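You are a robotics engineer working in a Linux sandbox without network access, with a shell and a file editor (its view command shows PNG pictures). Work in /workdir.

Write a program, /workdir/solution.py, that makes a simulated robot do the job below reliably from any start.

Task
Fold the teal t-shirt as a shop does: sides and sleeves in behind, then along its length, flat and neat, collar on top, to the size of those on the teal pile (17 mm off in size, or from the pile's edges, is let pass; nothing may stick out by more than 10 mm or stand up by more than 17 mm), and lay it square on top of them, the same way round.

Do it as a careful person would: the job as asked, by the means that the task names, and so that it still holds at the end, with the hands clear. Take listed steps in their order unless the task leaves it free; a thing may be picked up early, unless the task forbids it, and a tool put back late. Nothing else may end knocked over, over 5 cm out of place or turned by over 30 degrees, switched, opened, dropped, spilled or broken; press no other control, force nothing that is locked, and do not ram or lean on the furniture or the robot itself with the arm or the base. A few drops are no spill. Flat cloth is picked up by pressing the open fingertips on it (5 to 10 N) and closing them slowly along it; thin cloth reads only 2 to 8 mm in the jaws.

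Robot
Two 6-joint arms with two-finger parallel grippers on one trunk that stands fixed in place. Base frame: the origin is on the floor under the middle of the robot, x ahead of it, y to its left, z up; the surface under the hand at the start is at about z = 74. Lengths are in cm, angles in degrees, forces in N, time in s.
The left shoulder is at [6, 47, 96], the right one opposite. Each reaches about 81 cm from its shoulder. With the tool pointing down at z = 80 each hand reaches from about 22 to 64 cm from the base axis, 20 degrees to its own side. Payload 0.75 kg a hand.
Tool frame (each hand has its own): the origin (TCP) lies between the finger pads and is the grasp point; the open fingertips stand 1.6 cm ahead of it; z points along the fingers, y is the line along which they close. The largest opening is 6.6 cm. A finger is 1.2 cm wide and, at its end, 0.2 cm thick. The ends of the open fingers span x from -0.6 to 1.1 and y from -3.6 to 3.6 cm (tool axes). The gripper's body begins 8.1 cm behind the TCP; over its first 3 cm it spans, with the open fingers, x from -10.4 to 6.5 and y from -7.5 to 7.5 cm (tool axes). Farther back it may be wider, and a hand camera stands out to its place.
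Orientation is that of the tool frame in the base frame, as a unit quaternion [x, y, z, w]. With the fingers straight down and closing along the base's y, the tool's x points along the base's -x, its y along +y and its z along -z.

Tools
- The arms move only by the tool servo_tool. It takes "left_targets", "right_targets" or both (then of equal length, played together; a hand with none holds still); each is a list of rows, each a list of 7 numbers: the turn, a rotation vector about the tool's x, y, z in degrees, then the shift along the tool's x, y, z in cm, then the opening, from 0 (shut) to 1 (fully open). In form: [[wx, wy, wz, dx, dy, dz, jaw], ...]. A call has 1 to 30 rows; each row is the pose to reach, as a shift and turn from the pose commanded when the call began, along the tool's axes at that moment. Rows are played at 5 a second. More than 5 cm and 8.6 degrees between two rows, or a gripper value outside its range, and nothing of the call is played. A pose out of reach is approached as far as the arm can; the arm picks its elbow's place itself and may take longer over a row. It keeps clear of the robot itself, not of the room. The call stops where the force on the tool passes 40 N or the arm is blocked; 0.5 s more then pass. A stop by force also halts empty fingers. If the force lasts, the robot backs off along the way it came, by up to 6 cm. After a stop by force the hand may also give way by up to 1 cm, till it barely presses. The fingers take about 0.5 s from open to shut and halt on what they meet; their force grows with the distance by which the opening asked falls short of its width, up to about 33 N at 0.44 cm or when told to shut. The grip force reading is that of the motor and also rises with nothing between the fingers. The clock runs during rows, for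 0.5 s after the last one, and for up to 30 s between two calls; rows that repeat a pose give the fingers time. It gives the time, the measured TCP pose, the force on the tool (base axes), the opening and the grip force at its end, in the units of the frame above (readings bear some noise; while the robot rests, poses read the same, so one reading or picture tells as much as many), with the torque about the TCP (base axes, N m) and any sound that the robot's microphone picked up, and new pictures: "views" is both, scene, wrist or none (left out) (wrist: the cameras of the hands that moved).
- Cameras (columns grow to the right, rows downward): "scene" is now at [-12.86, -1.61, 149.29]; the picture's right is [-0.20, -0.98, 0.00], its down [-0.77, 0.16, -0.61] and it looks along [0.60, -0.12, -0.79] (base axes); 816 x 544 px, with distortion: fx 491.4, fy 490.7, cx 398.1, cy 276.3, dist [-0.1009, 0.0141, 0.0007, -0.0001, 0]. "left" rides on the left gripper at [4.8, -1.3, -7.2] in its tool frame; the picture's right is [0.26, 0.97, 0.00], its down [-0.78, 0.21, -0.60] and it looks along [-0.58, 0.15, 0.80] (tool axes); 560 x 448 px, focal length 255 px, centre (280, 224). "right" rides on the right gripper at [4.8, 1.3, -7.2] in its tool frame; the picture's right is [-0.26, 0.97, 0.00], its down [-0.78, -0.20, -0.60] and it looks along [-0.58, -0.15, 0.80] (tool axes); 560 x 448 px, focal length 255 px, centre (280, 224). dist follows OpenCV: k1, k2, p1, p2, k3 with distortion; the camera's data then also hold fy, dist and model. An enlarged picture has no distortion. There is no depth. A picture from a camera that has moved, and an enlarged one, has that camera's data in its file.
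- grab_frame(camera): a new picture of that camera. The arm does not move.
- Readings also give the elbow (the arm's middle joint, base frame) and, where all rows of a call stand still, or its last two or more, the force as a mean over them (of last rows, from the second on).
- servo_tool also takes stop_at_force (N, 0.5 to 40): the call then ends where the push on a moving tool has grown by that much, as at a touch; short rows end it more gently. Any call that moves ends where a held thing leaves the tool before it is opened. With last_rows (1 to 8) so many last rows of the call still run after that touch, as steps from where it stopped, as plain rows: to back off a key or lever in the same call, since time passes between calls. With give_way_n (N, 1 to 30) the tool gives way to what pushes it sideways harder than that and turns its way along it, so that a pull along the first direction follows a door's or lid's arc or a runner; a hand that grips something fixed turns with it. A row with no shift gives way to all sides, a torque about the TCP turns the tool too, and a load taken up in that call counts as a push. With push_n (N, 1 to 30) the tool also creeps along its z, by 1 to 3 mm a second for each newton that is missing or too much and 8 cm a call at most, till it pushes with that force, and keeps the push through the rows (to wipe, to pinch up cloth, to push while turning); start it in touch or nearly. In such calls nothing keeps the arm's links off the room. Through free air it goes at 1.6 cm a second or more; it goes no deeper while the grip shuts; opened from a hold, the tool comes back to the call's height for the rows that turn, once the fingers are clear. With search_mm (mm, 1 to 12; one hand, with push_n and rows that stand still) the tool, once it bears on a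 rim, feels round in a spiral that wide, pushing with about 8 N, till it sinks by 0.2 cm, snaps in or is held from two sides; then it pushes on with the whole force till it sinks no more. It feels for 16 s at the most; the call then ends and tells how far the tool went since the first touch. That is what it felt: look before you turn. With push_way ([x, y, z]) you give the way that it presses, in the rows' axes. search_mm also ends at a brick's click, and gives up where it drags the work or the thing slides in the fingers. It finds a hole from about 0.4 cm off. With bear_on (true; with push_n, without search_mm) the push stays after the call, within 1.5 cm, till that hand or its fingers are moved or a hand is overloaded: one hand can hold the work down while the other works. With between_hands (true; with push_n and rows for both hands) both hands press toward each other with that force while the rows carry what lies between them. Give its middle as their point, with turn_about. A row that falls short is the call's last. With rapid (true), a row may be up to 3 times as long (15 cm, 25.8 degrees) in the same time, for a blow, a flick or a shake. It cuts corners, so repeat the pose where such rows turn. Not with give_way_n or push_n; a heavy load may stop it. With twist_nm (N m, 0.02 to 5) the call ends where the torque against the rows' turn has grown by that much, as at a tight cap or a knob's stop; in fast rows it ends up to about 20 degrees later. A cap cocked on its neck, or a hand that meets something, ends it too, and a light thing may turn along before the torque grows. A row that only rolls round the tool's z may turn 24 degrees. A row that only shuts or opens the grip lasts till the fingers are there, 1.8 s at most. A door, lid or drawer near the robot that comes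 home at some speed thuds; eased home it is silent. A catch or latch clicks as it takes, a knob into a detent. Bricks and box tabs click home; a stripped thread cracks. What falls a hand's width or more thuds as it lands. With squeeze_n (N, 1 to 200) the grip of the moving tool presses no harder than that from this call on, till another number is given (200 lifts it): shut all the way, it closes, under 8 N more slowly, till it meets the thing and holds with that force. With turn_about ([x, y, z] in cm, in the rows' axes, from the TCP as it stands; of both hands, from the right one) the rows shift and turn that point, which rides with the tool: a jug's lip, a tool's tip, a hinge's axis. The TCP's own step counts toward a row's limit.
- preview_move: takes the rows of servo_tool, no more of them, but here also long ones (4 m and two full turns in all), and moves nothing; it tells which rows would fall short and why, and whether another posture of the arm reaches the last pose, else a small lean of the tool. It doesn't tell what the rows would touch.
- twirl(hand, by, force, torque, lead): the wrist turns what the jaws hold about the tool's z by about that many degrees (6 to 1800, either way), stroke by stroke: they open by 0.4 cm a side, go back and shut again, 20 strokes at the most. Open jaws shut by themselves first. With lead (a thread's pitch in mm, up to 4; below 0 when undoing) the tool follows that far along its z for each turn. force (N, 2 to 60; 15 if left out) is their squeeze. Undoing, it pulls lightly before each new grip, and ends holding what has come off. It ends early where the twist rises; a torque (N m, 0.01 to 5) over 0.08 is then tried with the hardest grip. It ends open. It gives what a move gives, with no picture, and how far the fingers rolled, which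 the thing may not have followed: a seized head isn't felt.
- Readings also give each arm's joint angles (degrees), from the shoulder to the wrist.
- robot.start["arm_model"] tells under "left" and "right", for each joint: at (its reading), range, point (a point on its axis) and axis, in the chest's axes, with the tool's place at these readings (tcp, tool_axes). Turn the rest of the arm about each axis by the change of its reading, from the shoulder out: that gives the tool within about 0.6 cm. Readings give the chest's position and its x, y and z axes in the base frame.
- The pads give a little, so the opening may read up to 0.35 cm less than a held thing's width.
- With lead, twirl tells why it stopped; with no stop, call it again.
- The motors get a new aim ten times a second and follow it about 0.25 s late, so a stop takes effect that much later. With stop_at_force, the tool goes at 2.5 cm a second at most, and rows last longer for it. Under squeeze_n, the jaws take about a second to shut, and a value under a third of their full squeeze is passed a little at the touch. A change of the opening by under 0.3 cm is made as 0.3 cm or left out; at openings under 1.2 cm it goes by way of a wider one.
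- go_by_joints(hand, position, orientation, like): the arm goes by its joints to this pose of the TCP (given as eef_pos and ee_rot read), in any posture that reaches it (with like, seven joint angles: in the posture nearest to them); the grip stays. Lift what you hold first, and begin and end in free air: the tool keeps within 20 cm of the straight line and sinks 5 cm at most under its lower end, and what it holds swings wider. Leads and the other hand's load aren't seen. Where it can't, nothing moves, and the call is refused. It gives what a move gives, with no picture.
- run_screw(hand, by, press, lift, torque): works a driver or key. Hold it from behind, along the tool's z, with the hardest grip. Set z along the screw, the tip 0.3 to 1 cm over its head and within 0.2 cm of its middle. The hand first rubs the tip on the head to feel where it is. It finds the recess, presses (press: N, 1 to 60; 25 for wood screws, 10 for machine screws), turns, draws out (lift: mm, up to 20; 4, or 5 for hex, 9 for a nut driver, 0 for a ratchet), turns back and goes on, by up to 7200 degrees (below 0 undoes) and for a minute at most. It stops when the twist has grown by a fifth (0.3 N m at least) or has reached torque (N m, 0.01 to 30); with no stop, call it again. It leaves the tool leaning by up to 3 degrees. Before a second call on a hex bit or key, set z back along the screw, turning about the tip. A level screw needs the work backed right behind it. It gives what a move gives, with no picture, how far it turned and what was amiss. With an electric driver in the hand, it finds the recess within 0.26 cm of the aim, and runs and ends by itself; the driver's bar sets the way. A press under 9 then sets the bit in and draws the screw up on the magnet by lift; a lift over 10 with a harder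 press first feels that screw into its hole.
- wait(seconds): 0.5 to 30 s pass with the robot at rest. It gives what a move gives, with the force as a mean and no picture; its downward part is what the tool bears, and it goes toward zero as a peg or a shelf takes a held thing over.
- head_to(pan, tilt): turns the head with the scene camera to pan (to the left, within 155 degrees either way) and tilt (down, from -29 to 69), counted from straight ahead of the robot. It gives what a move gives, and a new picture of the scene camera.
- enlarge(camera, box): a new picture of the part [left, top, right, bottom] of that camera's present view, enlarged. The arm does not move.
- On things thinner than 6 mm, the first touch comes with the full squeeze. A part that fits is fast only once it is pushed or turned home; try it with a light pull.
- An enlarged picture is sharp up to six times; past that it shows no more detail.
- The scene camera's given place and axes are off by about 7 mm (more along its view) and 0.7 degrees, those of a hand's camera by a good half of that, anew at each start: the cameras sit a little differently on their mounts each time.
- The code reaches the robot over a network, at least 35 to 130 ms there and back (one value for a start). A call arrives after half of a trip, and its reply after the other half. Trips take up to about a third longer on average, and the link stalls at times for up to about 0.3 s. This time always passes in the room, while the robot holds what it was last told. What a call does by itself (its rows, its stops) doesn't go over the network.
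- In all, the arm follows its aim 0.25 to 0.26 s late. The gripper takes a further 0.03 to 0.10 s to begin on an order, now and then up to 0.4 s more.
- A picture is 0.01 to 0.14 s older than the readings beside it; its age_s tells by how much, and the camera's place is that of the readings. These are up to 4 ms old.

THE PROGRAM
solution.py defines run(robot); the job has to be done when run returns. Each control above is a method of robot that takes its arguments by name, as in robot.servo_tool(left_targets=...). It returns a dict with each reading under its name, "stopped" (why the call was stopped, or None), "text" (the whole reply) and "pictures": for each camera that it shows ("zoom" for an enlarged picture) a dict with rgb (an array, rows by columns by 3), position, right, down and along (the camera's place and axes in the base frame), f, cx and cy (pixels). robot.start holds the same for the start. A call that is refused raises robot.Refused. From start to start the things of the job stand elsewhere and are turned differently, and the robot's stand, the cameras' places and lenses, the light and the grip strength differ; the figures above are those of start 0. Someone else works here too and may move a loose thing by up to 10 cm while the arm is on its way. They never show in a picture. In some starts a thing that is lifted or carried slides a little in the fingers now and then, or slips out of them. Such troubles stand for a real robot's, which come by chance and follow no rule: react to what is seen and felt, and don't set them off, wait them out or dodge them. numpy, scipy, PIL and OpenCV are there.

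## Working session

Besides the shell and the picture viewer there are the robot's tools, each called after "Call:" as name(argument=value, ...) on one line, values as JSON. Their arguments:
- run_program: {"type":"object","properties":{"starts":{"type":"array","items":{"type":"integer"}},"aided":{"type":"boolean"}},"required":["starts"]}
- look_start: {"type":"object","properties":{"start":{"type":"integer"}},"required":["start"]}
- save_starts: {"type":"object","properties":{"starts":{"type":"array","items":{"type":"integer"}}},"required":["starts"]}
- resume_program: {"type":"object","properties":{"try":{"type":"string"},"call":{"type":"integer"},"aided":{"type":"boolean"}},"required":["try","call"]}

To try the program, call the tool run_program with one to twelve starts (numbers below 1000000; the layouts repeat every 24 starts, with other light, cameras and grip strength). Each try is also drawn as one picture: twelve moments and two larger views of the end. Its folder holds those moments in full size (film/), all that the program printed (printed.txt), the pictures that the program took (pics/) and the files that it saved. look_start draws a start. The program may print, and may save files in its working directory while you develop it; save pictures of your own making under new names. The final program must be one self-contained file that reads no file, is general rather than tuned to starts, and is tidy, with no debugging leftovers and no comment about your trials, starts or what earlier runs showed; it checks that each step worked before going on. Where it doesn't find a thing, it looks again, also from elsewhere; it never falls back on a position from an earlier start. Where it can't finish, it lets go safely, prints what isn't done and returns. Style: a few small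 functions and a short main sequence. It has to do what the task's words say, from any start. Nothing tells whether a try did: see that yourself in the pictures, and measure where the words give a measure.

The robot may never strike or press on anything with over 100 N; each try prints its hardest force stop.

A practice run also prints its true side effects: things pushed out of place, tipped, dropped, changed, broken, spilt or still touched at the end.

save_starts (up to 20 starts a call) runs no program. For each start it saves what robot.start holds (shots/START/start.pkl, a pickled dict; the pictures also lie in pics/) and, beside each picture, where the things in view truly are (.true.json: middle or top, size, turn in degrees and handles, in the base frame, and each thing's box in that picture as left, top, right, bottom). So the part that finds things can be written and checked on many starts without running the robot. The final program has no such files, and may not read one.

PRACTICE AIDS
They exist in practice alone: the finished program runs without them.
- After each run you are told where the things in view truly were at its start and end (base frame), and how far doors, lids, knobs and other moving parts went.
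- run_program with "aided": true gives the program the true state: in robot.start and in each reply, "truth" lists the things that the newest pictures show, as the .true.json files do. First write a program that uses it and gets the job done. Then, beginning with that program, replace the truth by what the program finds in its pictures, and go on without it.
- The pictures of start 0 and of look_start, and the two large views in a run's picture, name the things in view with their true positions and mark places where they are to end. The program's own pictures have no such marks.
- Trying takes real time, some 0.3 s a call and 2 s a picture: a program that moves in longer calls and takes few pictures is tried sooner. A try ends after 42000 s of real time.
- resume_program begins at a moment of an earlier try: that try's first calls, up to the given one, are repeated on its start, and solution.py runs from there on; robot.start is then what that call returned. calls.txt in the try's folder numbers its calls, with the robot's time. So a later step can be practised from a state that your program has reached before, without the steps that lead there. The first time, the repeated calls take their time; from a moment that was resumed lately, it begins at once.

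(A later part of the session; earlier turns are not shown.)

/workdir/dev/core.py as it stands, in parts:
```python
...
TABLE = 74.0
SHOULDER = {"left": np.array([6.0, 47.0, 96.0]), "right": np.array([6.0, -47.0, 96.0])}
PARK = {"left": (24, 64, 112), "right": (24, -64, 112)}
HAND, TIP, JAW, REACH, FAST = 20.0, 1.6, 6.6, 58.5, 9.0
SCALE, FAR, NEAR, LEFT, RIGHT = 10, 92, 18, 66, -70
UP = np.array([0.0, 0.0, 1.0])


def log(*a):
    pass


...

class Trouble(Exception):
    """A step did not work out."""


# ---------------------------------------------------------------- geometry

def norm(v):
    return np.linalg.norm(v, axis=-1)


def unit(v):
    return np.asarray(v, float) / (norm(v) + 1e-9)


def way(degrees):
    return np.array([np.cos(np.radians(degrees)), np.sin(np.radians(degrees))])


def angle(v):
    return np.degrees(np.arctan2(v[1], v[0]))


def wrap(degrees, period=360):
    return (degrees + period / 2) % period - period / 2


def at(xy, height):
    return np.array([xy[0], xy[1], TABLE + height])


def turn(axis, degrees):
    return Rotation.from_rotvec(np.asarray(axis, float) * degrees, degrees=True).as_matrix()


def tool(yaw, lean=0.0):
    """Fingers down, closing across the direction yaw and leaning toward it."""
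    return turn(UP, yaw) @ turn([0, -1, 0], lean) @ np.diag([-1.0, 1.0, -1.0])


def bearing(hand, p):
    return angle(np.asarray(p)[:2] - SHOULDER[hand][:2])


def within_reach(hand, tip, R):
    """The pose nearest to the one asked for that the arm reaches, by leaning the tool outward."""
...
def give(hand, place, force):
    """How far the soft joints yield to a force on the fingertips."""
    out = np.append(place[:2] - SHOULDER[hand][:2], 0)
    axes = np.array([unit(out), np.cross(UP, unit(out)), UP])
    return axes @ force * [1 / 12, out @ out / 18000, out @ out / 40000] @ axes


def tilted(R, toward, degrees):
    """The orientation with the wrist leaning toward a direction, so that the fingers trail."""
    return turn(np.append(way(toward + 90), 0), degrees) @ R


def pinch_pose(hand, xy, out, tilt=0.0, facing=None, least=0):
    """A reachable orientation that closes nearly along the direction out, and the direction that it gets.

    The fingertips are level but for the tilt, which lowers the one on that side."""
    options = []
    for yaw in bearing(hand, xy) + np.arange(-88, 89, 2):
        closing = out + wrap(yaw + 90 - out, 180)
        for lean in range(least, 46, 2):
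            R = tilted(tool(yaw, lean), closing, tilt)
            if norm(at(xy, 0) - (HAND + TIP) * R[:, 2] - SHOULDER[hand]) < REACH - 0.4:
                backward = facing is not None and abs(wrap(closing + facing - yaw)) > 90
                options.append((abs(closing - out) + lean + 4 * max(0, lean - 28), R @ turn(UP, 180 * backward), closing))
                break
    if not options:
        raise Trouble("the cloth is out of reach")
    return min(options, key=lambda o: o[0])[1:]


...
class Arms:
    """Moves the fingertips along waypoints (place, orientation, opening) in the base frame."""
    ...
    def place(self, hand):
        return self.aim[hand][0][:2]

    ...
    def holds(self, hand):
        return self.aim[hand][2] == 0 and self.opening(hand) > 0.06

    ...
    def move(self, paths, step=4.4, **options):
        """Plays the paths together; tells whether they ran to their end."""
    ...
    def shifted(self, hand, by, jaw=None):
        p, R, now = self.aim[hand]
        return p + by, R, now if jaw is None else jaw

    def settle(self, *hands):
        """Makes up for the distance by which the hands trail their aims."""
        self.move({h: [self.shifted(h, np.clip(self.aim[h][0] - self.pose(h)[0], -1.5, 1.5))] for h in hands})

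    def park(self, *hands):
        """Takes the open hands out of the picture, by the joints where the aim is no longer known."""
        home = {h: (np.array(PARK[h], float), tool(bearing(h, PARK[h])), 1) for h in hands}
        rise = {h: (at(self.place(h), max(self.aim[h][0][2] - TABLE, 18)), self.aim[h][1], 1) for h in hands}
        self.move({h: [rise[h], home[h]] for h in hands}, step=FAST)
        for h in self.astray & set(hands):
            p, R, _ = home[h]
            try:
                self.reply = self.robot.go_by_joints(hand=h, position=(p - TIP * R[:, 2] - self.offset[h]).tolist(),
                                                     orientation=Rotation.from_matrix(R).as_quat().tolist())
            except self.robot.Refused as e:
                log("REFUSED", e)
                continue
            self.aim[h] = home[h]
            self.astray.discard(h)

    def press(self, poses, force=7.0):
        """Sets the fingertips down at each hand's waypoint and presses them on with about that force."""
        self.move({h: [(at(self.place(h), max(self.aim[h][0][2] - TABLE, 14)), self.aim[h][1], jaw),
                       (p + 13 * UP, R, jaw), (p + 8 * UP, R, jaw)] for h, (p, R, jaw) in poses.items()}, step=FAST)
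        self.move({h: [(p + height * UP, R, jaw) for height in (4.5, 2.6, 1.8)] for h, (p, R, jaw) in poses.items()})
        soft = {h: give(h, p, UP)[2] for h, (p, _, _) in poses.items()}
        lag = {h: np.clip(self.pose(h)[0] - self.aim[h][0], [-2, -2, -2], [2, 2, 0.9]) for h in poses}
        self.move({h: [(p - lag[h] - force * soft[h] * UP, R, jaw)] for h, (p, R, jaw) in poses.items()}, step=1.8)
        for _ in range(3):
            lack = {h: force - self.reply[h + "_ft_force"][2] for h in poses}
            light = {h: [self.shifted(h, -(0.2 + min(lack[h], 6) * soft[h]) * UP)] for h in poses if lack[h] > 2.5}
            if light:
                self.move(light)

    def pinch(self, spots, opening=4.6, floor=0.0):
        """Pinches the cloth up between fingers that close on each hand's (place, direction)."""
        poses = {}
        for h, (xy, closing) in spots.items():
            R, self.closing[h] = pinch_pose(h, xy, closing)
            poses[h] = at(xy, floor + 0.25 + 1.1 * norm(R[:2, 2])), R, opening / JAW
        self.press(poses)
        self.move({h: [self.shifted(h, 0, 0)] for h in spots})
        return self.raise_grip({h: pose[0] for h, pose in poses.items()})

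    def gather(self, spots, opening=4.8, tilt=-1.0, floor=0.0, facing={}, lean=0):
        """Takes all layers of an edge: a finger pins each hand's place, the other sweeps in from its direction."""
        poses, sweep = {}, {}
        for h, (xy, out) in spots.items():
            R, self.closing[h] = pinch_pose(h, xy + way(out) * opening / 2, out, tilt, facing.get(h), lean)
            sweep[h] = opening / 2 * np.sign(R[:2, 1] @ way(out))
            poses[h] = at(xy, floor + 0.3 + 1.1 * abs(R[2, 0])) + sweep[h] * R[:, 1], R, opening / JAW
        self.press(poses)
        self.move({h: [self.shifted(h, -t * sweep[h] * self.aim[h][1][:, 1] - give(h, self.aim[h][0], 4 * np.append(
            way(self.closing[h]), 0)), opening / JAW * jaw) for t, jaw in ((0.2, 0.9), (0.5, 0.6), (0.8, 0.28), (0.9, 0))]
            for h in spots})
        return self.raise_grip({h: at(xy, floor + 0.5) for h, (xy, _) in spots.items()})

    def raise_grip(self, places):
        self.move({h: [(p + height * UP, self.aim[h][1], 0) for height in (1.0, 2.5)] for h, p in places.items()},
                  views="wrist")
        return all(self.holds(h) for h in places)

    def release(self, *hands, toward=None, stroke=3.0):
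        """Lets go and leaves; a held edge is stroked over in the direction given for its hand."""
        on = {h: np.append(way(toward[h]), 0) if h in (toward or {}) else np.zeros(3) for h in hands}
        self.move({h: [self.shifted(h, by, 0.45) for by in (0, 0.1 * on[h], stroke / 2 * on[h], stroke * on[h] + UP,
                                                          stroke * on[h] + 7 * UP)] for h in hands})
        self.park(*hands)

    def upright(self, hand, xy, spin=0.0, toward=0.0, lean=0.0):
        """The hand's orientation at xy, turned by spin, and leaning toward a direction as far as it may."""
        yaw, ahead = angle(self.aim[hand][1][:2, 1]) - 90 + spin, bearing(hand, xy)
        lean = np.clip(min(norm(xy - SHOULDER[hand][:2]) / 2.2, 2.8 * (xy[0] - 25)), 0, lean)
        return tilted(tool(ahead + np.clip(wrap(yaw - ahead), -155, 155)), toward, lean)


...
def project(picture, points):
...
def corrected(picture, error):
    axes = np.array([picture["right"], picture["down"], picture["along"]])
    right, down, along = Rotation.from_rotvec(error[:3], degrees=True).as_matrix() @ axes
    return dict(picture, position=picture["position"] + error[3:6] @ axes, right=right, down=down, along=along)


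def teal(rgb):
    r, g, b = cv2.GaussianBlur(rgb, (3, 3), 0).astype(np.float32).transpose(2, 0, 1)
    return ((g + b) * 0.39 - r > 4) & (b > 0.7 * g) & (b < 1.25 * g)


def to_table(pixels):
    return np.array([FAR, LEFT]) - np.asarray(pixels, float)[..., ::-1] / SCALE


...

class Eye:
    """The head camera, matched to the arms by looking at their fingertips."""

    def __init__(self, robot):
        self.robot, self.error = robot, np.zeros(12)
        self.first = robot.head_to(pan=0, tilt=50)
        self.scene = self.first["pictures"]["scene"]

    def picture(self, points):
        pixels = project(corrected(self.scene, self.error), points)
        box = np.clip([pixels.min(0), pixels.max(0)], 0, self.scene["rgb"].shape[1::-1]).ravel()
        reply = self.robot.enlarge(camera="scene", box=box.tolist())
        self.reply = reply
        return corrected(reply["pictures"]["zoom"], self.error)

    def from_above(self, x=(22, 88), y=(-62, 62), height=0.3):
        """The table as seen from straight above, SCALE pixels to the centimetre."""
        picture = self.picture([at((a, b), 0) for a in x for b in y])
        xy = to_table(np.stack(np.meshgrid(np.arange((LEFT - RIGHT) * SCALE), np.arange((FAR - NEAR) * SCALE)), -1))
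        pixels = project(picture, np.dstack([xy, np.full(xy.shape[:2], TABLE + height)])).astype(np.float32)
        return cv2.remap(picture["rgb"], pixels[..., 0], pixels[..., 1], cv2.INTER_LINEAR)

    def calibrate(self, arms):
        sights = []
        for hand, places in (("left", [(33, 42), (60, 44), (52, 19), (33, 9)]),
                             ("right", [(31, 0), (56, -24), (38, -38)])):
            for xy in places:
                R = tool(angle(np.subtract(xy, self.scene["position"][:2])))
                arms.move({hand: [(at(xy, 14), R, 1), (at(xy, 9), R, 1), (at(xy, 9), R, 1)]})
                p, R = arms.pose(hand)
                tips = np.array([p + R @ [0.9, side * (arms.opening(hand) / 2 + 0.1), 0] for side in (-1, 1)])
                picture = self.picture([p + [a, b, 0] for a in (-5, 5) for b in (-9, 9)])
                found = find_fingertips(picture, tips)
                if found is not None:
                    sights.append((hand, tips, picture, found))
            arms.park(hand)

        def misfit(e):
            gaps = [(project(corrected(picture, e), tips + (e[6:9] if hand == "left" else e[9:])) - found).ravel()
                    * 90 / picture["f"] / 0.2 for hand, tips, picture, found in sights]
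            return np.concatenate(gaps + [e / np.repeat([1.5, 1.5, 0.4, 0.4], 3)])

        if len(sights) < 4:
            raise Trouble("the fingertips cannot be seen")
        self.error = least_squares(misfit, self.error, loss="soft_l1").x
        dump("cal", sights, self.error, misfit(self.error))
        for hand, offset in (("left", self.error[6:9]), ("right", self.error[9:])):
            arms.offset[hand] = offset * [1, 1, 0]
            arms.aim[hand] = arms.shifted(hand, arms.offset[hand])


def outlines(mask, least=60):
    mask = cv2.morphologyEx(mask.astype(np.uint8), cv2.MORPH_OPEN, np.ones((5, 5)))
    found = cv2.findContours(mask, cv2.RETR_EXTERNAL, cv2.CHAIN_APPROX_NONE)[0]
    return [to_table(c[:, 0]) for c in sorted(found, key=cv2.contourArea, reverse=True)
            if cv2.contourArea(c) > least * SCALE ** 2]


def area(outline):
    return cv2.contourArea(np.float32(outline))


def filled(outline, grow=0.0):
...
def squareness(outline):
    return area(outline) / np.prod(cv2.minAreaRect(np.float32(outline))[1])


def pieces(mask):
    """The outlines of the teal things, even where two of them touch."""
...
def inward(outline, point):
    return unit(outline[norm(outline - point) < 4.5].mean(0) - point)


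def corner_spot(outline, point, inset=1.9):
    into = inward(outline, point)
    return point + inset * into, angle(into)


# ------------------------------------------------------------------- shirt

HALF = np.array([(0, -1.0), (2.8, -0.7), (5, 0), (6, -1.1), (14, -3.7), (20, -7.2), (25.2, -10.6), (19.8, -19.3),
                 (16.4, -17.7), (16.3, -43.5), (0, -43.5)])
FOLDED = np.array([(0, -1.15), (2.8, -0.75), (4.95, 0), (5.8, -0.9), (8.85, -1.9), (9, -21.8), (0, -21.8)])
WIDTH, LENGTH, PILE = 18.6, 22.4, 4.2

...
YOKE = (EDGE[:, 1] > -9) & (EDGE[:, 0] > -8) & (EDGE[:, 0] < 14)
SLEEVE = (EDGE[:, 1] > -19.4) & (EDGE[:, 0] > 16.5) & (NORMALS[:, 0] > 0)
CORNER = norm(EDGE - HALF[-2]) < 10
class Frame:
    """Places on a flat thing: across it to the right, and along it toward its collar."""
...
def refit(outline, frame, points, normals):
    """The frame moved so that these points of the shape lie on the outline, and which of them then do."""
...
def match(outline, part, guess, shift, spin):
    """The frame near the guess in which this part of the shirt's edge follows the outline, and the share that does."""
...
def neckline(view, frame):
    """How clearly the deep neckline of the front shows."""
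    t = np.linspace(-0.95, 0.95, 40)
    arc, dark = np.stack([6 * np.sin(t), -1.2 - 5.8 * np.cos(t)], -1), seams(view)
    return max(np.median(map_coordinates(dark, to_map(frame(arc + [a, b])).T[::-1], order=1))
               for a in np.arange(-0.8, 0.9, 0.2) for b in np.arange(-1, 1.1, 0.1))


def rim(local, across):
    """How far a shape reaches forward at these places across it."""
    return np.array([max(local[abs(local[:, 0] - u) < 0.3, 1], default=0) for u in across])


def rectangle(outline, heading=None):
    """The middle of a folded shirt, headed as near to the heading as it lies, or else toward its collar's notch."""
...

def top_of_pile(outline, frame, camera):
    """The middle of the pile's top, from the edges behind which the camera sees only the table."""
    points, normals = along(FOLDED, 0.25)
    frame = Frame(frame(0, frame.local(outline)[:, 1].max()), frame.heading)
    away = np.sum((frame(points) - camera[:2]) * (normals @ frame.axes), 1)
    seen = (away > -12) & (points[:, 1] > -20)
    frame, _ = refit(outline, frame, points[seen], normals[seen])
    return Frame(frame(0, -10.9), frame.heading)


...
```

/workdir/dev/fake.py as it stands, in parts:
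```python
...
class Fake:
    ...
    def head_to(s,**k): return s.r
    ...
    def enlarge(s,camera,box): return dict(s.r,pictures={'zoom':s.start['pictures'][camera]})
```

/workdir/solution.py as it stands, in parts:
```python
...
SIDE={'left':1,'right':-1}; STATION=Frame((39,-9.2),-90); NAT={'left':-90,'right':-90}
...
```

```bash
cd /workdir
python3 - <<'E'
s=open('dev/core.py').read()
def cut(s,a,b):
    i=s.index(a); j=s.index(b,i); return s[:i]+s[j:]
s='"""Folds the teal t-shirt as a shop does and lays it square on the teal pile."""\n'+s
s=cut(s,'def log(*a):','class Trouble')
s=s.replace('''    """A step did not work out."""
''','''    """A step did not work out."""


def need(fine, otherwise):
    if not fine:
        raise Trouble(otherwise)
''')
s=s.replace('UP = np.array([0.0, 0.0, 1.0])\n','UP = np.array([0.0, 0.0, 1.0])\nSIDE = {"left": 1, "right": -1}\n')
s=cut(s,'def corner_spot','# ------------------------------------------------------------------- shirt')
s=cut(s,'FOLDED = np.array','WIDTH, LENGTH')
s=s[:s.index('def top_of_pile')]
s=s.replace('''    if not options:
        raise Trouble("the cloth is out of reach")
''','''    need(options, "the cloth is out of reach")
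''').replace('''        if len(sights) < 4:
            raise Trouble("the fingertips cannot be seen")
''','''        need(len(sights) > 3, "the fingertips cannot be seen")
''')
s=s.replace('''            except self.robot.Refused as e:
                log("REFUSED", e)
''','''            except self.robot.Refused:
                log("REFUSED park")
''')
s=s.replace('def pinch(self, spots, opening=4.6, floor=0.0):','def pinch(self, spots, force, opening=4.6, floor=0.0):')
s=s.replace('def gather(self, spots, opening=4.8, tilt=-1.0, floor=0.0, facing={}, lean=0):','def gather(self, spots, force, opening=4.8, tilt=0.0, floor=0.0, facing=None, leans=None):')
s=s.replace('out, tilt, facing.get(h), lean)','out, tilt, facing, leans[h] if leans else 0)')
s=s.replace('self.press(poses)','self.press(poses, force)').replace('def press(self, poses, force=7.0):','def press(self, poses, force):')
s=s.replace('''        return self.raise_grip({h: pose[0] for h, pose in poses.items()})''','''        self.raise_grip({h: pose[0] for h, pose in poses.items()})''')
s=s.replace('return self.raise_grip({h: at(xy','self.raise_grip({h: at(xy')
s=s.replace('''        self.move({h: [(p + height * UP, self.aim[h][1], 0) for height in (1.0, 2.5)] for h, p in places.items()},
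                  views="wrist")
        return all(self.holds(h) for h in places)
''','''        self.move({h: [(p + height * UP, self.aim[h][1], 0) for height in (1.0, 2.5)] for h, p in places.items()})

    def carry(self, paths, step=4.4):
        """Plays the paths with cloth in the hands, and makes sure that it is still there."""
        need(self.move(paths, step) and all(map(self.holds, paths)), "the cloth slipped out, or an arm was stopped")
''')
i=s.index('class Eye:'); j=s.index('    def calibrate')
s=s[:i]+'''class Eye:
    """The head camera, matched to the arms by looking at their fingertips."""

    def __init__(self, robot):
        self.robot, self.error, self.pan = robot, np.zeros(12), None
        self.turn_to(0)

    def turn_to(self, pan):
        if pan != self.pan:
            self.pan, self.scene = pan, self.robot.head_to(pan=pan, tilt=50)["pictures"]["scene"]

    def picture(self, points):
        """An enlarged picture that takes in these points."""
        pixels = project(corrected(self.scene, self.error), points)
        box = np.clip([pixels.min(0), pixels.max(0)], 0, self.scene["rgb"].shape[1::-1]).ravel()
        reply = self.robot.enlarge(camera="scene", box=box.tolist())
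        self.reply = reply  # dev
        return corrected(reply["pictures"]["zoom"], self.error)

    def views(self):
        """The table from straight above, SCALE pixels to the centimetre: seen straight ahead, then from other sides."""
        xy = to_table(np.stack(np.meshgrid(np.arange((LEFT - RIGHT) * SCALE), np.arange((FAR - NEAR) * SCALE)), -1))
        for pan in (0, -20, 20):
            self.turn_to(pan)
            picture = self.picture([at((x, y), 0) for x in (22, 88) for y in (-62, 62)])
            pixels = project(picture, np.dstack([xy, np.full(xy.shape[:2], TABLE + 0.3)])).astype(np.float32)
            yield cv2.remap(picture["rgb"], pixels[..., 0], pixels[..., 1], cv2.INTER_LINEAR)

    def raised(self, outline, height):
        """Where an outline in such a view truly lies if it is that high above the table."""
        camera = corrected(self.scene, self.error)["position"]
        return outline + (camera[:2] - outline) * (height - 0.3) / (camera[2] - TABLE)

'''+s[j:]
s+='''class FlatShirt:
    """How the yoke, the far sleeve and the far hem corner of a spread shirt lie."""

    def __init__(self, view, outline):
        whole, _ = match(outline, YOKE | SLEEVE, Frame((43, 41), 84), 16, 24)
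        self.top, top = match(outline, YOKE, whole, 4, 9)
        self.low, low = match(outline, CORNER, whole, 16, 39)
        self.sleeve, sleeve = match(outline, SLEEVE, self.top, 7, 21)
        corner = self.top.local(self.low(HALF[-2]))
        self.outline, self.face_up = outline, neckline(view, self.top) > 0.026
        self.spread = top > 0.72 and low > 0.72 and norm(corner - HALF[-2]) < 15 and corner[1] < -35.5
        self.neat = (min(top, low, sleeve) > 0.8 and abs(self.low.heading - self.top.heading) < 11
                     and area(outline) > 1070 and self.top.local(outline)[:, 0].min() > -12.5)
        log("flat", self.top.origin, np.array([self.top.heading, self.low.heading, self.sleeve.heading, top, low, sleeve]), corner - HALF[-2], "face %.3f" % neckline(view, self.top), "umin %.1f" % self.top.local(outline)[:, 0].min(), self.spread, self.neat)


def breadth(local, side, rows):
    """How far a shape reaches out to one side at these places along it."""
    return rim(local[:, ::-1] * [1, side], rows)


class Strip:
    """The shirt with both sides folded in: its frame, which begins at the collar, and its size."""

    def __init__(self, outline, heading):
        frame = Frame(outline.mean(0), heading)
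        for _ in range(2):
            local = frame.local(outline)
            rows = np.arange(local[:, 1].min() + 3.5, local[:, 1].max() - 4)
            (b, near), (c, far) = (np.polyfit(rows, side * breadth(local, side, rows), 1) for side in (-1, 1))
            frame = Frame(frame((near + far) / 2, 0), frame.heading - np.degrees(np.arctan((b + c) / 2)))
        self.frame = Frame(frame(0, frame.local(outline)[:, 1].max()), frame.heading)
        self.local = local = self.frame.local(outline)
        self.width, self.length = far - near, np.median(rim(-local, np.arange(-6, 7)))
        bulge = abs(local[:, 0]) - self.width / 2 - 0.7 * ((local[:, 0] > 0) & (local[:, 1] > -10))
        self.neat = 17 < self.width < 20.2 and self.length > 41.3 and bulge.max() < 1.6
        log("strip", self.frame.origin, np.array([self.frame.heading, self.length, self.width, bulge.max()]), self.neat, breadth(local, -1, -np.arange(3, 43, 3)).round(1), breadth(local, 1, -np.arange(3, 43, 3)).round(1))

    def collar_end(self):
        """Points on the outline of the collar end, and their outward normals."""
        points = self.local[::5]
        normals = (np.roll(points, -2, 0) - np.roll(points, 2, 0))[:, ::-1] * [1, -1]
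        normals *= np.sign(np.sum(normals * (points - points.mean(0)))) / (norm(normals)[:, None] + 1e-9)
        return points[points[:, 1] > -11], normals[points[:, 1] > -11]


# ------------------------------------------------------------------- scene

class Scene:
    """The arms, the camera, and the shirt and the pile as they were last seen."""

    def __init__(self, robot, arms):
        self.arms, self.eye, self.height = arms, Eye(robot), PILE
        self.eye.calibrate(arms)
        for view in self.eye.views():
            found = sorted(pieces(teal(view))[:2], key=squareness)
            if len(found) == 2:
                self.shirt, self.pile_outline = found
                self.pile = self.home = rectangle(self.eye.raised(self.pile_outline, PILE / 2))
                dump("start", view, found, self.eye.error, self.eye.scene["position"], self.eye.reply.get("truth"), robot.start.get("truth"))
                log("home", self.home.origin, self.home.heading, self.eye.error)
                return
        raise Trouble("the shirt and the pile cannot be told apart")

    def spot_pile(self, mask, guess, square):
        """Takes note of the pile if it shows whole near the guess."""
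        for seen in outlines(mask, 360):
            outline = self.eye.raised(seen, self.height / 2)
            frame = rectangle(outline, guess.heading)
            log("  pile?", frame.origin, np.array([frame.heading, area(outline), squareness(outline)]))
            if area(outline) < 270 + 48 * self.height and squareness(outline) > square:
                if norm(frame.origin - guess.origin) < 15:
                    self.pile, self.pile_outline = frame, seen
                    return True
        return False

    def find_pile(self, guess):
        for view in self.eye.views():
            mask = teal(view)
            if self.spot_pile(mask, guess, 0.8) or self.spot_pile(mask & ~filled(self.shirt, 0.8), guess, 0.75):
                return self.pile
        raise Trouble("the pile cannot be made out")

    def look(self, height=0.3):
        """The outline of the shirt beside the pile. The pile's place follows where someone else puts it."""
        for self.view in self.eye.views():
            mask, was = teal(self.view), self.pile
            if not self.arms.holds("right") and self.spot_pile(mask, was, 0.87):
                if norm(self.pile.origin - was.origin) > 2.5 and was is self.home:
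                    log("HOME MOVED")
                if was is self.home:
                    self.home = self.pile
            mask &= ~filled(self.pile_outline, 0.7)
            mask &= ~filled(self.pile_outline, 3) | (cv2.morphologyEx(np.uint8(mask), cv2.MORPH_OPEN, np.ones((18, 18))) > 0)
            for self.shirt in outlines(mask)[:1]:
                note(self)  # dev
                return self.eye.raised(self.shirt, height)
        raise Trouble("the shirt cannot be seen")

    def look_at_both(self):
        """The outline of the pile together with the shirt that lies on it."""
        for self.view in self.eye.views():
            for self.shirt in sorted(outlines(teal(self.view), 300), key=lambda o: norm(o - self.pile.origin).min())[:1]:
                note(self)  # dev
                return self.eye.raised(self.shirt, 0.6)
        raise Trouble("the shirt cannot be seen")

    def take(self, grip, spots, **options):
        """Grips the shirt at each hand's (place, direction); after a miss, deeper and more firmly."""
        for force in (7, 9.5, 12):
            grip(spots, force, **options)
            spots = {h: (xy + unit(self.shirt.mean(0) - xy), closing)
                     for h, (xy, closing) in spots.items() if not self.arms.holds(h)}
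            if not spots:
                return
            log("MISS", list(spots))
            self.arms.move({h: [self.arms.shifted(h, by * UP, 0.7) for by in (0, 6)] for h in spots})
        raise Trouble("the fingers miss the cloth")


# -------------------------------------------------------------------- pile

ASIDE, STATION = Frame((42, -21), -90), Frame((38.8, -9.2), -90)


def pushing_pose(xy, toward, facing):
    """The right hand's waypoint for a push: leaning back, so that the flare of the fingers clears the top."""
    lean = np.clip(3 * (xy[0] - 27) / max(way(toward)[0], 0.1), 0, 22)
    return *within_reach("right", at(xy, 1.6), tilted(tool(toward + facing), toward + 180, lean)), 0.85


def pushed(middle, heading, push, t, back=0.0):
    """The pile's middle (a complex number) and heading part way through a push, and the place of the fingertips."""
    side, ahead, slip, curve = push
    depth = np.where(side % 180, WIDTH, LENGTH) / 2 + 0.5
    half_way, now = (np.exp(1j * np.radians(heading + side + k * t * ahead * curve)) for k in (0.5, 1))
    middle = middle + t * ahead * (1 - 1j * slip) * half_way
    return middle, heading + t * ahead * curve, middle - now * (depth + back + 1j * (1.6 * curve - depth * slip))


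def plan_push(pile, goal, weight, limit, tall):
    """The first of the fewest pushes that bring the pile to the goal, with the fingertips to the right of the limit.

    A degree counts as that weight in centimetres. The hand must not have to lean over a tall pile."""
    pushes = np.array([(side, ahead, slip, curve) for side in (0, 90, 180, 270)
                       for ahead in (1.5, 2.7, 4, 5.5, 7, 9, 11, 14, 18, 23) for slip in (-0.15, 0, 0.15)
                       for curve in (-2.7, -1.4, -0.6, 0, 0.6, 1.4, 2.7) if slip * curve > -0.3]).T
    middle, heading, first = np.array([complex(*pile.origin)]), np.array([pile.heading]), None
    best = norm(pile.origin - goal.origin) + abs(pile.heading - goal.heading) * weight - 0.3, None
    lowest = min(-38, pile.origin[1] - 1, goal.origin[1] - 1)
    for count in range(4):
        fine = True
        for t, back in ((0, 3), (0.5, 0), (1, 0)):
            there, turned, tips = pushed(middle[:, None], heading[:, None], pushes, t, back)
            cos, sin = abs(np.cos(np.radians(turned))), abs(np.sin(np.radians(turned)))
            out = tips - complex(*SHOULDER["right"][:2])
            reach = 64 + 6 * np.cos(np.radians(turned + pushes[0]) - np.angle(out)) if tall and not back else 69.5
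            fine &= (abs(out) < reach) & (tips.real > 26) & (tips.imag < limit)
            if t:
                fine &= ((there.real - 11.4 * cos - 9.4 * sin > 23) & (there.imag > lowest)
                         & (there.imag + 11.4 * sin + 9.4 * cos < limit + 4))
        origin, choice = np.nonzero(fine)
        middle, heading, first = there[fine], turned[fine], choice if first is None else first[origin]
        cost = abs(middle - complex(*goal.origin)) + abs(heading - goal.heading) * weight + 0.9 * count
        order = np.argsort(cost)[:6000]
        cells = np.round(np.c_[middle.real / 3, middle.imag / 3, heading / 12][order])
        keep = order[np.sort(np.unique(cells, axis=0, return_index=True)[1])[:250]]
        if len(keep) and cost[keep[0]] < best[0]:
            best = cost[keep[0]], pushes[:, first[keep[0]]]
        middle, heading, first = middle[keep], heading[keep], first[keep]
    return best[1]


def push_pile(arms, pile, push):
    """Makes the push with the right hand's open fingers, and tells where the pile should then lie."""
    stages = [pushed(complex(*pile.origin), pile.heading, push, t, back)
              for t, back in ((0, 3), *((t, 0) for t in np.linspace(0, 1, 6)), (1, 2.5))]
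    tips = [(np.array([tip.real, tip.imag]), heading + push[0]) for _, heading, tip in stages]
    facing = 180 * (abs(wrap(tips[4][1] - bearing("right", tips[4][0]))) > 90)
    path = [pushing_pose(xy, toward, facing) for xy, toward in tips]
    p, R, jaw = path[0]
    arms.move({"right": [(p + 15 * UP, R, jaw), (p + 6 * UP, R, jaw)]}, step=FAST)
    arms.move({"right": path[:-1]}, step=3)
    arms.move({"right": path[-1:]})
    arms.park("right")
    return Frame((stages[-1][0].real, stages[-1][0].imag), stages[-1][1])


def slide_pile(scene, goal, cm, degrees, limit):
    """Pushes the pile to within so much of the goal if pushes can; tells how many times that much it is then off."""
    pile = scene.find_pile(scene.pile)
    for left in range(12, -1, -1):
        off = max(norm(pile.origin - goal.origin) / cm, abs(pile.heading - goal.heading) / degrees)
        push = plan_push(pile, goal, cm / degrees, limit, scene.height > PILE) if off > 1 and left else None
        log("pile", pile.origin, round(pile.heading, 1), "off %.2f" % off, push)
        if push is None:
            return off
        scene.pile = push_pile(scene.arms, pile, push)
        log("expect", scene.pile.origin, round(scene.pile.heading, 1))
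        pile = scene.find_pile(scene.pile)


# --------------------------------------------------------------- spreading

def end_of(outline, hand, score):
    """A spot for a pinch across that end of the cloth which scores highest of those in the hand's reach."""
    within = (norm(outline - SHOULDER[hand][:2]) < 72) & (outline[:, 0] > 25.5)
    end = outline[np.where(within, score, -np.inf).argmax()]
    into = inward(outline, end)
    return np.maximum(end + 2.6 * into, [26.5, -np.inf]), angle(into) + 90


def drag(arms, start, end):
    """Lets the shirt hang from the left hand over the start and lays it out from there to the end."""
    top = at(start, 54), tool(bearing("left", start), 45), 0
    low = end - 8 * unit(np.subtract(end, start))
    arms.carry({"left": [arms.shifted("left", 12 * UP), top, top]})
    arms.carry({"left": [(at(low, 6), tool(bearing("left", low), 10), 0), (at(end, 2.5), tool(bearing("left", end)), 0)]})


def lay(arms, top, end, height, span, drop):
    """Lets the shirt hang between both hands and lays it down toward the robot, its other face up.

    Top and end are the right hand's x and y, and the direction to the left hand."""
    top, end, was = np.array(top, float), np.array(end, float), angle(arms.place("left") - arms.place("right"))
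    log("span", span, norm(arms.place("left") - arms.place("right")))

    def pose(hand, t, z):
        *right, line = top + t * (end - top)
        xy = right + span * way(line) * (hand == "left")
        return at(xy, z), arms.upright(hand, xy, wrap(line - was), line + 90, 18), 0

    up = {h: [arms.shifted(h, 10 * UP)] + 2 * [pose(h, 0, height)] for h in SIDE}
    down = {h: [pose(h, 0.04, height - drop), pose(h, 0.86, 4.5), pose(h, 1, 1.5)] for h in SIDE}
    arms.carry(up)
    arms.carry(down, 3.6)


def make_room(scene):
    """Draws the shirt out on the left of the table and slides the pile aside; returns the shirt's free end."""
    arms = scene.arms
    if scene.height > PILE:
        scene.take(arms.pinch, {"left": (scene.pile(-2, -7), 0)}, floor=PILE + 0.6)
        scene.height = PILE
    else:
        outline = scene.look()
        scene.take(arms.pinch, {"left": end_of(outline, "left", -norm(outline - SHOULDER["left"][:2]))})
    drag(arms, (62, 50), (31, 10))
    arms.release("left")
    scene.look()
    need(slide_pile(scene, ASIDE, 3.3, 12, 7) < 1.8, "the pile does not go aside")
    outline = scene.look()
    return end_of(outline, "left", norm(outline - [31, 10]))


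def spread(scene):
    """Stretches the shirt from a sleeve to the opposite hem corner, then lays it flat by its far side."""
    arms = scene.arms
    if scene.height > PILE or scene.pile is scene.home or norm(scene.pile.origin - ASIDE.origin) > 6:
        spot = make_room(scene)
    else:
        outline = scene.look()
        spot = end_of(outline, "left", outline[:, 0] - 20 * (outline[:, 1] < 8))
    scene.take(arms.pinch, {"left": spot})
    drag(arms, (33, -3), (52, 50))
    outline = scene.look()
    scene.take(arms.pinch, {"right": end_of(outline, "right", norm(outline - [52, 50]))})
    lay(arms, (62, -1, 90), (29, 0, 86), 36, norm(arms.place("left") - arms.place("right")) + 2, 0)
    arms.release("left")
    yoke, share = match(scene.look(), YOKE | SLEEVE, Frame((50, 37), 41), 11, 12)
    log("diag", yoke.origin, yoke.heading, share)
    need(share > 0.7 and yoke.heading > 29, "the shirt does not open")
    scene.take(arms.pinch, {"left": (yoke(12, -4.8), yoke.heading - 90)})
    turn_over(arms)


def turn_over(arms):
    """Lays the shirt, which is held by a shoulder and a hem corner, on its other face."""
    gap = norm(arms.place("left") - arms.place("right"))
    lay(arms, (65, -3, 73), (27.5, 2, 81), 42, min(max(gap + 1, 35), gap + 5), 3)
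    arms.release(*SIDE)


# ----------------------------------------------------------------- folding

FOLD, HEM = 8.8, np.array([13.5, -41.6])


def fold_over(arms, goals, toward, lean, floor):
    """Carries what each hand holds over an arch to its (place, spin, height of the arch)."""
    paths = {h: [] for h in goals}
    for h, (goal, spin, arch) in goals.items():
        for degrees in (40, 90, 135, 180):
            t = (1 - way(degrees)[0]) / 2
            xy = arms.place(h) + (goal - arms.place(h)) * t
            height = max(2.5 * (degrees < 90), arch * way(degrees)[1] + (floor + 0.6) * t)
            paths[h].append((at(xy, height), arms.upright(h, xy, spin * t, toward, lean * t), 0))
    arms.carry(paths, 2.8)
    arms.settle(*goals)


def fold_first_side(scene, shirt):
    """Hangs the shirt by the line of its fold, so that the side falls in behind, and lays it face down."""
    arms, top, low = scene.arms, shirt.top, shirt.low
    scene.take(arms.gather, {"right": (low(HEM), low.heading - 90)})
    scene.take(arms.pinch, {"left": (top(8.9, -3.9), top.heading - 90)})
    gap = norm(arms.place("left") - arms.place("right"))
    lay(arms, (65, -3, 72), (26, 1, 78.5), 41, np.clip(gap + 0.7, 38.4, 39), 5)
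    skew = wrap(arms.closing["right"] - low.heading + 90)
    goal = arms.pose("right")[0][:2] + (2 * (HEM[0] - FOLD) + 1.4, 0)
    fold_over(arms, {"right": (goal, 2 * skew, 4.5)}, 0, 10, 0.6)
    arms.release(*SIDE, toward={"left": 180, "right": 0})


def fold_second_side(scene, shirt):
    """Folds the far hem corner and sleeve over a line that lies the pile's width from the first fold."""
    arms, low, sleeve = scene.arms, shirt.low, shirt.sleeve
    body, rows = Frame(shirt.top.origin, angle(shirt.top.origin - low(0, -43.5))), np.arange(-40, -7)
    first = np.polyfit(rows, -breadth(body.local(shirt.outline), -1, rows), 1)
    shoulder, hem = (body(max(np.polyval(first, v) + WIDTH - 0.3, least), v) for v, least in ((-8, 8.6), (-40, 7)))
    line = Frame(shoulder, angle(shoulder - hem))
    log("first fold", np.polyval(first, [-8, -40]), breadth(body.local(shirt.outline), -1, rows[::3]).round(1))
    cuff = sleeve(20.1, -13.5), sleeve.heading - 122
    if V["sleeve"] == 1: cuff = sleeve(20, -14), line.heading - 90  # dev
    scene.take(arms.gather, {"right": (low(HEM), low.heading - 90), "left": cuff})
    goals = {}
    for h in SIDE:
        u, v = line.local(arms.place(h))
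        spin = np.clip(2 * wrap(line.heading - 90 - arms.closing[h]), -90, 90)
        goals[h] = line(1 - u, v), spin, u + 1 if h == "right" else 4.5
        if V["sleeve"] == 1: goals[h] = line(1 - u, v), spin, u + 1  # dev
        if V["sleeve"] == 3 and h == "left": goals[h] = line(-0.5 - u, v + 1), spin, 5.5  # dev
    fold_over(arms, goals, line.heading + 90, 25, 1.0)
    arms.release(*SIDE, toward=dict.fromkeys(SIDE, line.heading + 90))
    return line.heading


def fold_sides(scene):
    """Folds both sides in behind, turning the shirt over where it lies the wrong way up or untidily."""
    folded = False
    for _ in range(6):
        outline = scene.look()
        shirt = FlatShirt(scene.view, outline)
        need(shirt.spread, "the shirt does not lie flat")
        if shirt.face_up:
            fold_first_side(scene, shirt)
        elif folded and shirt.neat:
            heading = fold_second_side(scene, shirt)
            strip = Strip(scene.look(0.6), heading)
            close_up(scene, strip.frame(0, -21), "strip", 1.35)  # dev
            need(strip.neat or V["lenient"], "the sides are not folded neatly")
            return strip
        else:
            scene.take(scene.arms.pinch, {"right": (shirt.low(14.3, -41.5), shirt.low.heading - 90),
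                                          "left": (shirt.top(12, -4.8), shirt.top.heading - 90)})
            turn_over(scene.arms)
        folded = shirt.face_up
    raise Trouble("the sides do not fold")


# ----------------------------------------------------------- onto the pile

OVERHANG = 37.4


def line_up(scene, strip):
    """Slides the strip under open fingertips into line with the station, and the pile up to its hem."""
    arms, start = scene.arms, strip.frame
    goal, poses, paths = Frame(STATION(0.3, -17 - strip.length), STATION.heading + 180), {}, {}
    spots = {"left": (0, -3.6), "right": (0, 5 - strip.length)}
    for h, spot in spots.items():
        R, _ = pinch_pose(h, max(start(spot), goal(spot), key=lambda xy: norm(xy - SHOULDER[h][:2])), start.heading - 90)
        poses[h] = at(start(spot), 0.25 + 1.1 * norm(R[:2, 2])), R, 0.5
    arms.press(poses, 7)
    for h, spot in spots.items():
        by = np.append(goal(spot) - start(spot), 0)
        lag = give(h, poses[h][0], 5 * unit(by)) + np.append(0.2 * SIDE[h] * way(goal.heading), 0)
        R = turn(UP, goal.heading - start.heading) @ poses[h][1]
        paths[h] = [(arms.aim[h][0] + by + then, R, 0.5) for then in (lag, 2 * UP, 7 * UP)]
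    arms.move({h: path[:1] for h, path in paths.items()}, step=2)
    arms.move({h: path[1:] for h, path in paths.items()})
    arms.park(*SIDE)
    strip = Strip(scene.look(0.6), goal.heading)
    need(strip.length > 40.5 and norm(strip.frame.origin - goal.origin) < 4, "the shirt does not slide")
    slide_pile(scene, ASIDE, 4, 12, -1)
    need(slide_pile(scene, STATION, 1.6, 4.5, 2) < 2.2, "the pile does not go up to the shirt")
    close_up(scene, scene.pile(0, -10), "station", 1.3)  # dev
    return strip


def take_edges(scene, frame, spots, leans, floor):
    """Gathers both side edges of the strip, each at its hand's (distance from the middle, place along it)."""
    spots = {h: (frame(SIDE[h] * (u - 2.7), v), frame.heading - 90 * SIDE[h]) for h, (u, v) in spots.items()}
    scene.take(scene.arms.gather, spots, tilt=-1, floor=floor, facing=-90, leans=leans)
    log("held at", {h: frame.local(scene.arms.pose(h)[0][:2]) for h in SIDE})


def draw_hem_onto_pile(scene, strip):
    """Draws the hem end so far onto the pile that the rest, folded over, will just cover it."""
    arms, pile, frame, back = scene.arms, scene.pile, strip.frame, scene.pile.heading + 180
    edge = {h: np.median(breadth(strip.local, side, np.arange(2, 6) - strip.length)) for h, side in SIDE.items()}
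    take_edges(scene, frame, {h: (edge[h], 2.6 - strip.length) for h in SIDE}, dict.fromkeys(SIDE, 16), 0)
    held, end = {h: arms.aim[h][1] for h in SIDE}, strip.length - OVERHANG - 2.6

    def paths(*stops):
        return {h: [(at(Frame(xy, heading)(side * (edge[h] - 1.9), 0), PILE + height),
                     tilted(turn(UP, wrap(heading - frame.heading)) @ held[h], heading - 90 * side, 10), 0)
                    for xy, heading, height in stops] for h, side in SIDE.items()}

    arms.carry(paths((frame(0, 0.6 - strip.length), frame.heading, 5), (pile(0, -11), back, 6),
                     (pile(0, end - 8), back, 4.5)), 2.6)
    tail, rows = Frame(pile.origin, back).local(scene.look_at_both()), np.arange(25, 34)
    off = np.median(breadth(tail, 1, rows) - breadth(tail, -1, rows)) / 2
    back += np.clip(np.degrees(off / (21 + end)), -6, 6)
    log("tail off", off)
    arms.carry(paths((pile(0, end - 4.5), back, 3.2), (pile(0, end), back, 1.6)), 2.2)
    arms.settle(*SIDE)
    scene.height = 2 * PILE
    arms.release(*SIDE, toward={h: back - 90 * side for h, side in SIDE.items()})


def side_hold(out, side, pitch, roll):
    """A hand at the side edge of a strip: fingers pitched down and inward, and rolled as the held end turns over."""
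    return tilted(tool(out - 90), out, 90 - pitch) @ turn(UP, -side * roll)


def fold_collar_over(scene, strip):
    """Takes both shoulders and folds the collar half over the hem half, face up."""
    arms, pile, back, half = scene.arms, scene.pile, scene.pile.heading + 180, strip.width / 2 - 0.15
    outline = scene.look_at_both()
    close_up(scene, pile(0, -12), "drawn", 1.3)  # dev
    local = Frame(pile.origin, back).local(outline)
    yoke, share = refit(outline, Frame(pile(0, -rim(local, np.arange(-7, 8)).max()), back), *strip.collar_end())
    log("yoke", pile.local(yoke.origin), yoke.heading - back, share.mean())
    need(share.mean() > 0.7 and norm(pile.local(yoke.origin) + [0, OVERHANG]) < 4.5, "the hem did not come onto the pile")
    depths, ends = np.arange(6.25, 9.1, 0.25), {"left": 13.2, "right": 12.5}
    far = {"left": [norm(pile(1.2 - half, ends["left"] - v) - SHOULDER["left"][:2]) > 74.7 for v in depths[:-1]],
           "right": [norm(yoke(-half, -v) - SHOULDER["right"][:2]) > 71.3 for v in depths[:-1]]}
    depth = {h: depths[sum(far[h])] for h in SIDE}
    log("depth", depth)
    take_edges(scene, yoke, {h: (half, -depth[h]) for h in SIDE}, {"left": 0, "right": 26}, 0.2)

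    def pose(h, ahead, height, inset, pitch, lean, roll):
        side = SIDE[h]
        R = tilted(side_hold(back - 90 * side, side, pitch + lean / 2 * (side > 0), roll), back, lean * (side < 0))
        return at(pile(side * (inset - half), ahead), PILE + height), R, 0

    def path(h):
        arch = [(OVERHANG - 13.6 - depth[h]) * way(degrees) for degrees in (25, 63, 94, 126)]
        end, short = ends[h] - depth[h], 11 * (h == "right")
        return [pose(h, -11.4 - arch[0][0], arch[0][1], 2.1, 78, 0, 20), pose(h, -11.4 - arch[1][0], arch[1][1], 1.7, 64, 0, 65),
                pose(h, -11.4 - arch[2][0], arch[2][1], 1.4, 58, 8, 100), pose(h, -11.4 - arch[3][0], arch[3][1], 1.2, 60, 20, 135),
                pose(h, end - 1.5, 5.8, 1.1, 64, 30, 170 - short), pose(h, end, 2.4, 1.1, 66, 34, 180 - short)]

    arms.carry({h: path(h) for h in SIDE}, 2.5)
    arms.settle(*SIDE)
    arms.release(*SIDE, toward={h: back - 90 * side for h, side in SIDE.items()})


def pat_fold(scene):
    """Presses the corners of the fold flat."""
    arms, pile = scene.arms, scene.pile
    for u in (7, -7):
        R, _ = pinch_pose("right", pile(u, -9.3), pile.heading - 90)
        arms.press({"right": (at(pile(u, -9.3), PILE + 1.2), R, 0.4)}, 9)
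        arms.move({"right": [arms.shifted("right", 6 * UP)]})
    arms.park("right")


def check_result(scene):
    """Makes sure that the shirt lies on the pile with nothing hanging out."""
    outline = scene.look_at_both()
    verdict(scene, outline)  # dev


# -------------------------------------------------------------------- main

PATIENCE = 900


def let_go(arms):
    """Puts down on the table whatever the hands still hold, and clears them away."""
    for hand, other, xy in (("right", "left", (38, 12)), ("left", "right", (42, 28))):
        if arms.holds(hand) and not arms.holds(other) and arms.aim[hand][0][2] > TABLE + 10:
            arms.move({hand: [(at(xy, 9), tool(bearing(hand, xy)), 0)]})
        if norm(arms.place(hand) - PARK[hand][:2]) > 5:
            arms.release(hand)


def fold_shirt(scene):
    """Tries from the start till the shirt lies folded on the pile; tells what kept it from that otherwise."""
    while True:
        try:
            spread(scene)
            strip = line_up(scene, fold_sides(scene))
            draw_hem_onto_pile(scene, strip)
            fold_collar_over(scene, strip)
            check_result(scene)  # dev
            pat_fold(scene)
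            return check_result(scene)
        except (Trouble, scene.arms.robot.Refused) as trouble:
            log("TROUBLE", trouble)
            let_go(scene.arms)
            if scene.arms.reply["time"] > PATIENCE or overdue(scene):
                return f"The shirt is not folded onto the pile: {trouble}."


def run(robot):
    arms = Arms(robot)
    try:
        arms.park(*SIDE)
        scene = Scene(robot, arms)
        undone = fold_shirt(scene)
        print(undone or "The shirt lies folded on the pile.")
        need(slide_pile(scene, scene.home, 2.8, 15, 20) < 1.7, "the pile is not back in its place")
        verdict(scene, scene.look_at_both())  # dev
    except (Trouble, robot.Refused) as trouble:
        let_go(arms)
        print(f"Not done: {trouble}.")
'''
open('dev/main.py','w').write(s)
E
cat > dev/aids.txt <<'E'
import os, pickle, time, inspect
START = int(os.getcwd().split('start')[-1].split('_')[0]) if 'start' in os.getcwd() else -1
T0 = time.time(); LOG = open('log.txt', 'w'); N = [0]; NOW = [0]
np.set_printoptions(suppress=True, linewidth=200, precision=2)
def log(*a):
    if a and isinstance(a[0], str) and a[0] == 'move':
        arms = a[1]; r = arms.reply; s = f"  t={r['time']:.1f}"; NOW[0] = r['time']
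        for h in a[2]:
            p, R = arms.pose(h); q, Q, j = arms.aim[h]
            s += f" | {h[0]} {np.round(q-[0,0,74],1)} e{np.round(p-q,1)} lean{np.degrees(np.arccos(np.clip(-Q[2,2],-1,1))):.0f} F{np.round(r[h+'_ft_force']).astype(int)} T{np.round(r[h+'_ft_torque'],2)} o{r[h+'_opening']:.2f} g{r[h+'_gripper_force']:.0f}"
        extra = [l for l in r['text'].split('\n') if not l.startswith(('time', 'left_', 'right_', 'chest', 'head', 'left joints', 'right joints'))]
        print(s, *extra, file=LOG, flush=True)
    else: print(f'[{time.time()-T0:.0f}|{NOW[0]:.0f}]', *a, file=LOG, flush=True)
def dump(tag, *a):
    N[0] += 1; name = f'{N[0]:02d}_{tag}'
    if isinstance(a[0], np.ndarray) and a[0].ndim == 3:
        cv2.imwrite(name + '.png', a[0][..., ::-1]); a = a[1:]
    pickle.dump(a, open(name + '.pkl', 'wb')); return name
def truth(rep, name='teal t-shirt'):
    ts = [t for t in rep.get('truth', []) if (t['name'] == name if name != 'folded' else name in t['name'])]
    return max(ts, key=lambda t: t.get('centre', [0, 0, 0])[2]) if ts else None
def note(scene):
    tag = inspect.stack()[2].function; t = truth(scene.eye.reply)
    log('look', dump(tag, scene.view, scene.shirt, t, scene.pile.origin, scene.pile.heading, truth(scene.eye.reply, 'folded')), 'area', round(area(scene.shirt)), 'top_z', t and t['top_z'])
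def close_up(scene, c, tag, r=1):
    p = scene.eye.picture([at(c + [a * r, b * r], z) for a in (-16, 16) for b in (-18, 18) for z in (0, 6)]); t = truth(scene.eye.reply); P = scene.pile; f = truth(scene.eye.reply, 'folded')
    name = dump('z_' + tag, p['rgb'], {k: v for k, v in p.items() if k != 'rgb'}, t, P.origin, P.heading, f)
    if f: log(name, 'true pile', f['centre'], f['yaw'] + 90, 'seen', P.origin, P.heading)
    if t and tag != 'strip': log(name, 'TRUE', t['top_z'], P.local(np.array(t['corners'])[:, :2]).round(1).tolist(), P.local(np.array(t['neck'][:2])), P.local(np.array(t['own_corners'])[:, :2]).round(1).tolist())
def verdict(scene, outline): close_up(scene, scene.pile.origin, 'laid', .9)
def overdue(scene): return time.time() - T0 > V['real']
exec(VARIANTS)
E
cat > dev/variants.txt <<'E'
V = dict(sleeve=(1, 2, 3)[START % 3], lenient=False, real=5600)
log('variant', V)
E
cat > dev/build.py <<'E'
import sys,re
s=open('/workdir/dev/main.py').read()
if sys.argv[1:]==['final']:
    out=[l for l in s.split('\n') if not l.strip().startswith(('log(','dump(')) and not l.endswith('# dev')]
    s='\n'.join(out).replace(' or overdue(scene)','').replace(' or V["lenient"]','')
else:
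    a=open('/workdir/dev/aids.txt').read().replace('exec(VARIANTS)',open('/workdir/dev/variants.txt').read())
    s=s.replace('class Trouble(',a+'\n\nclass Trouble(',1)
open('/workdir/solution.py','w').write(s); compile(s,'s','exec')
E
python3 dev/build.py && wc -l solution.py dev/main.py
```

```text
  1082 solution.py
  1046 dev/main.py
  2128 total
```

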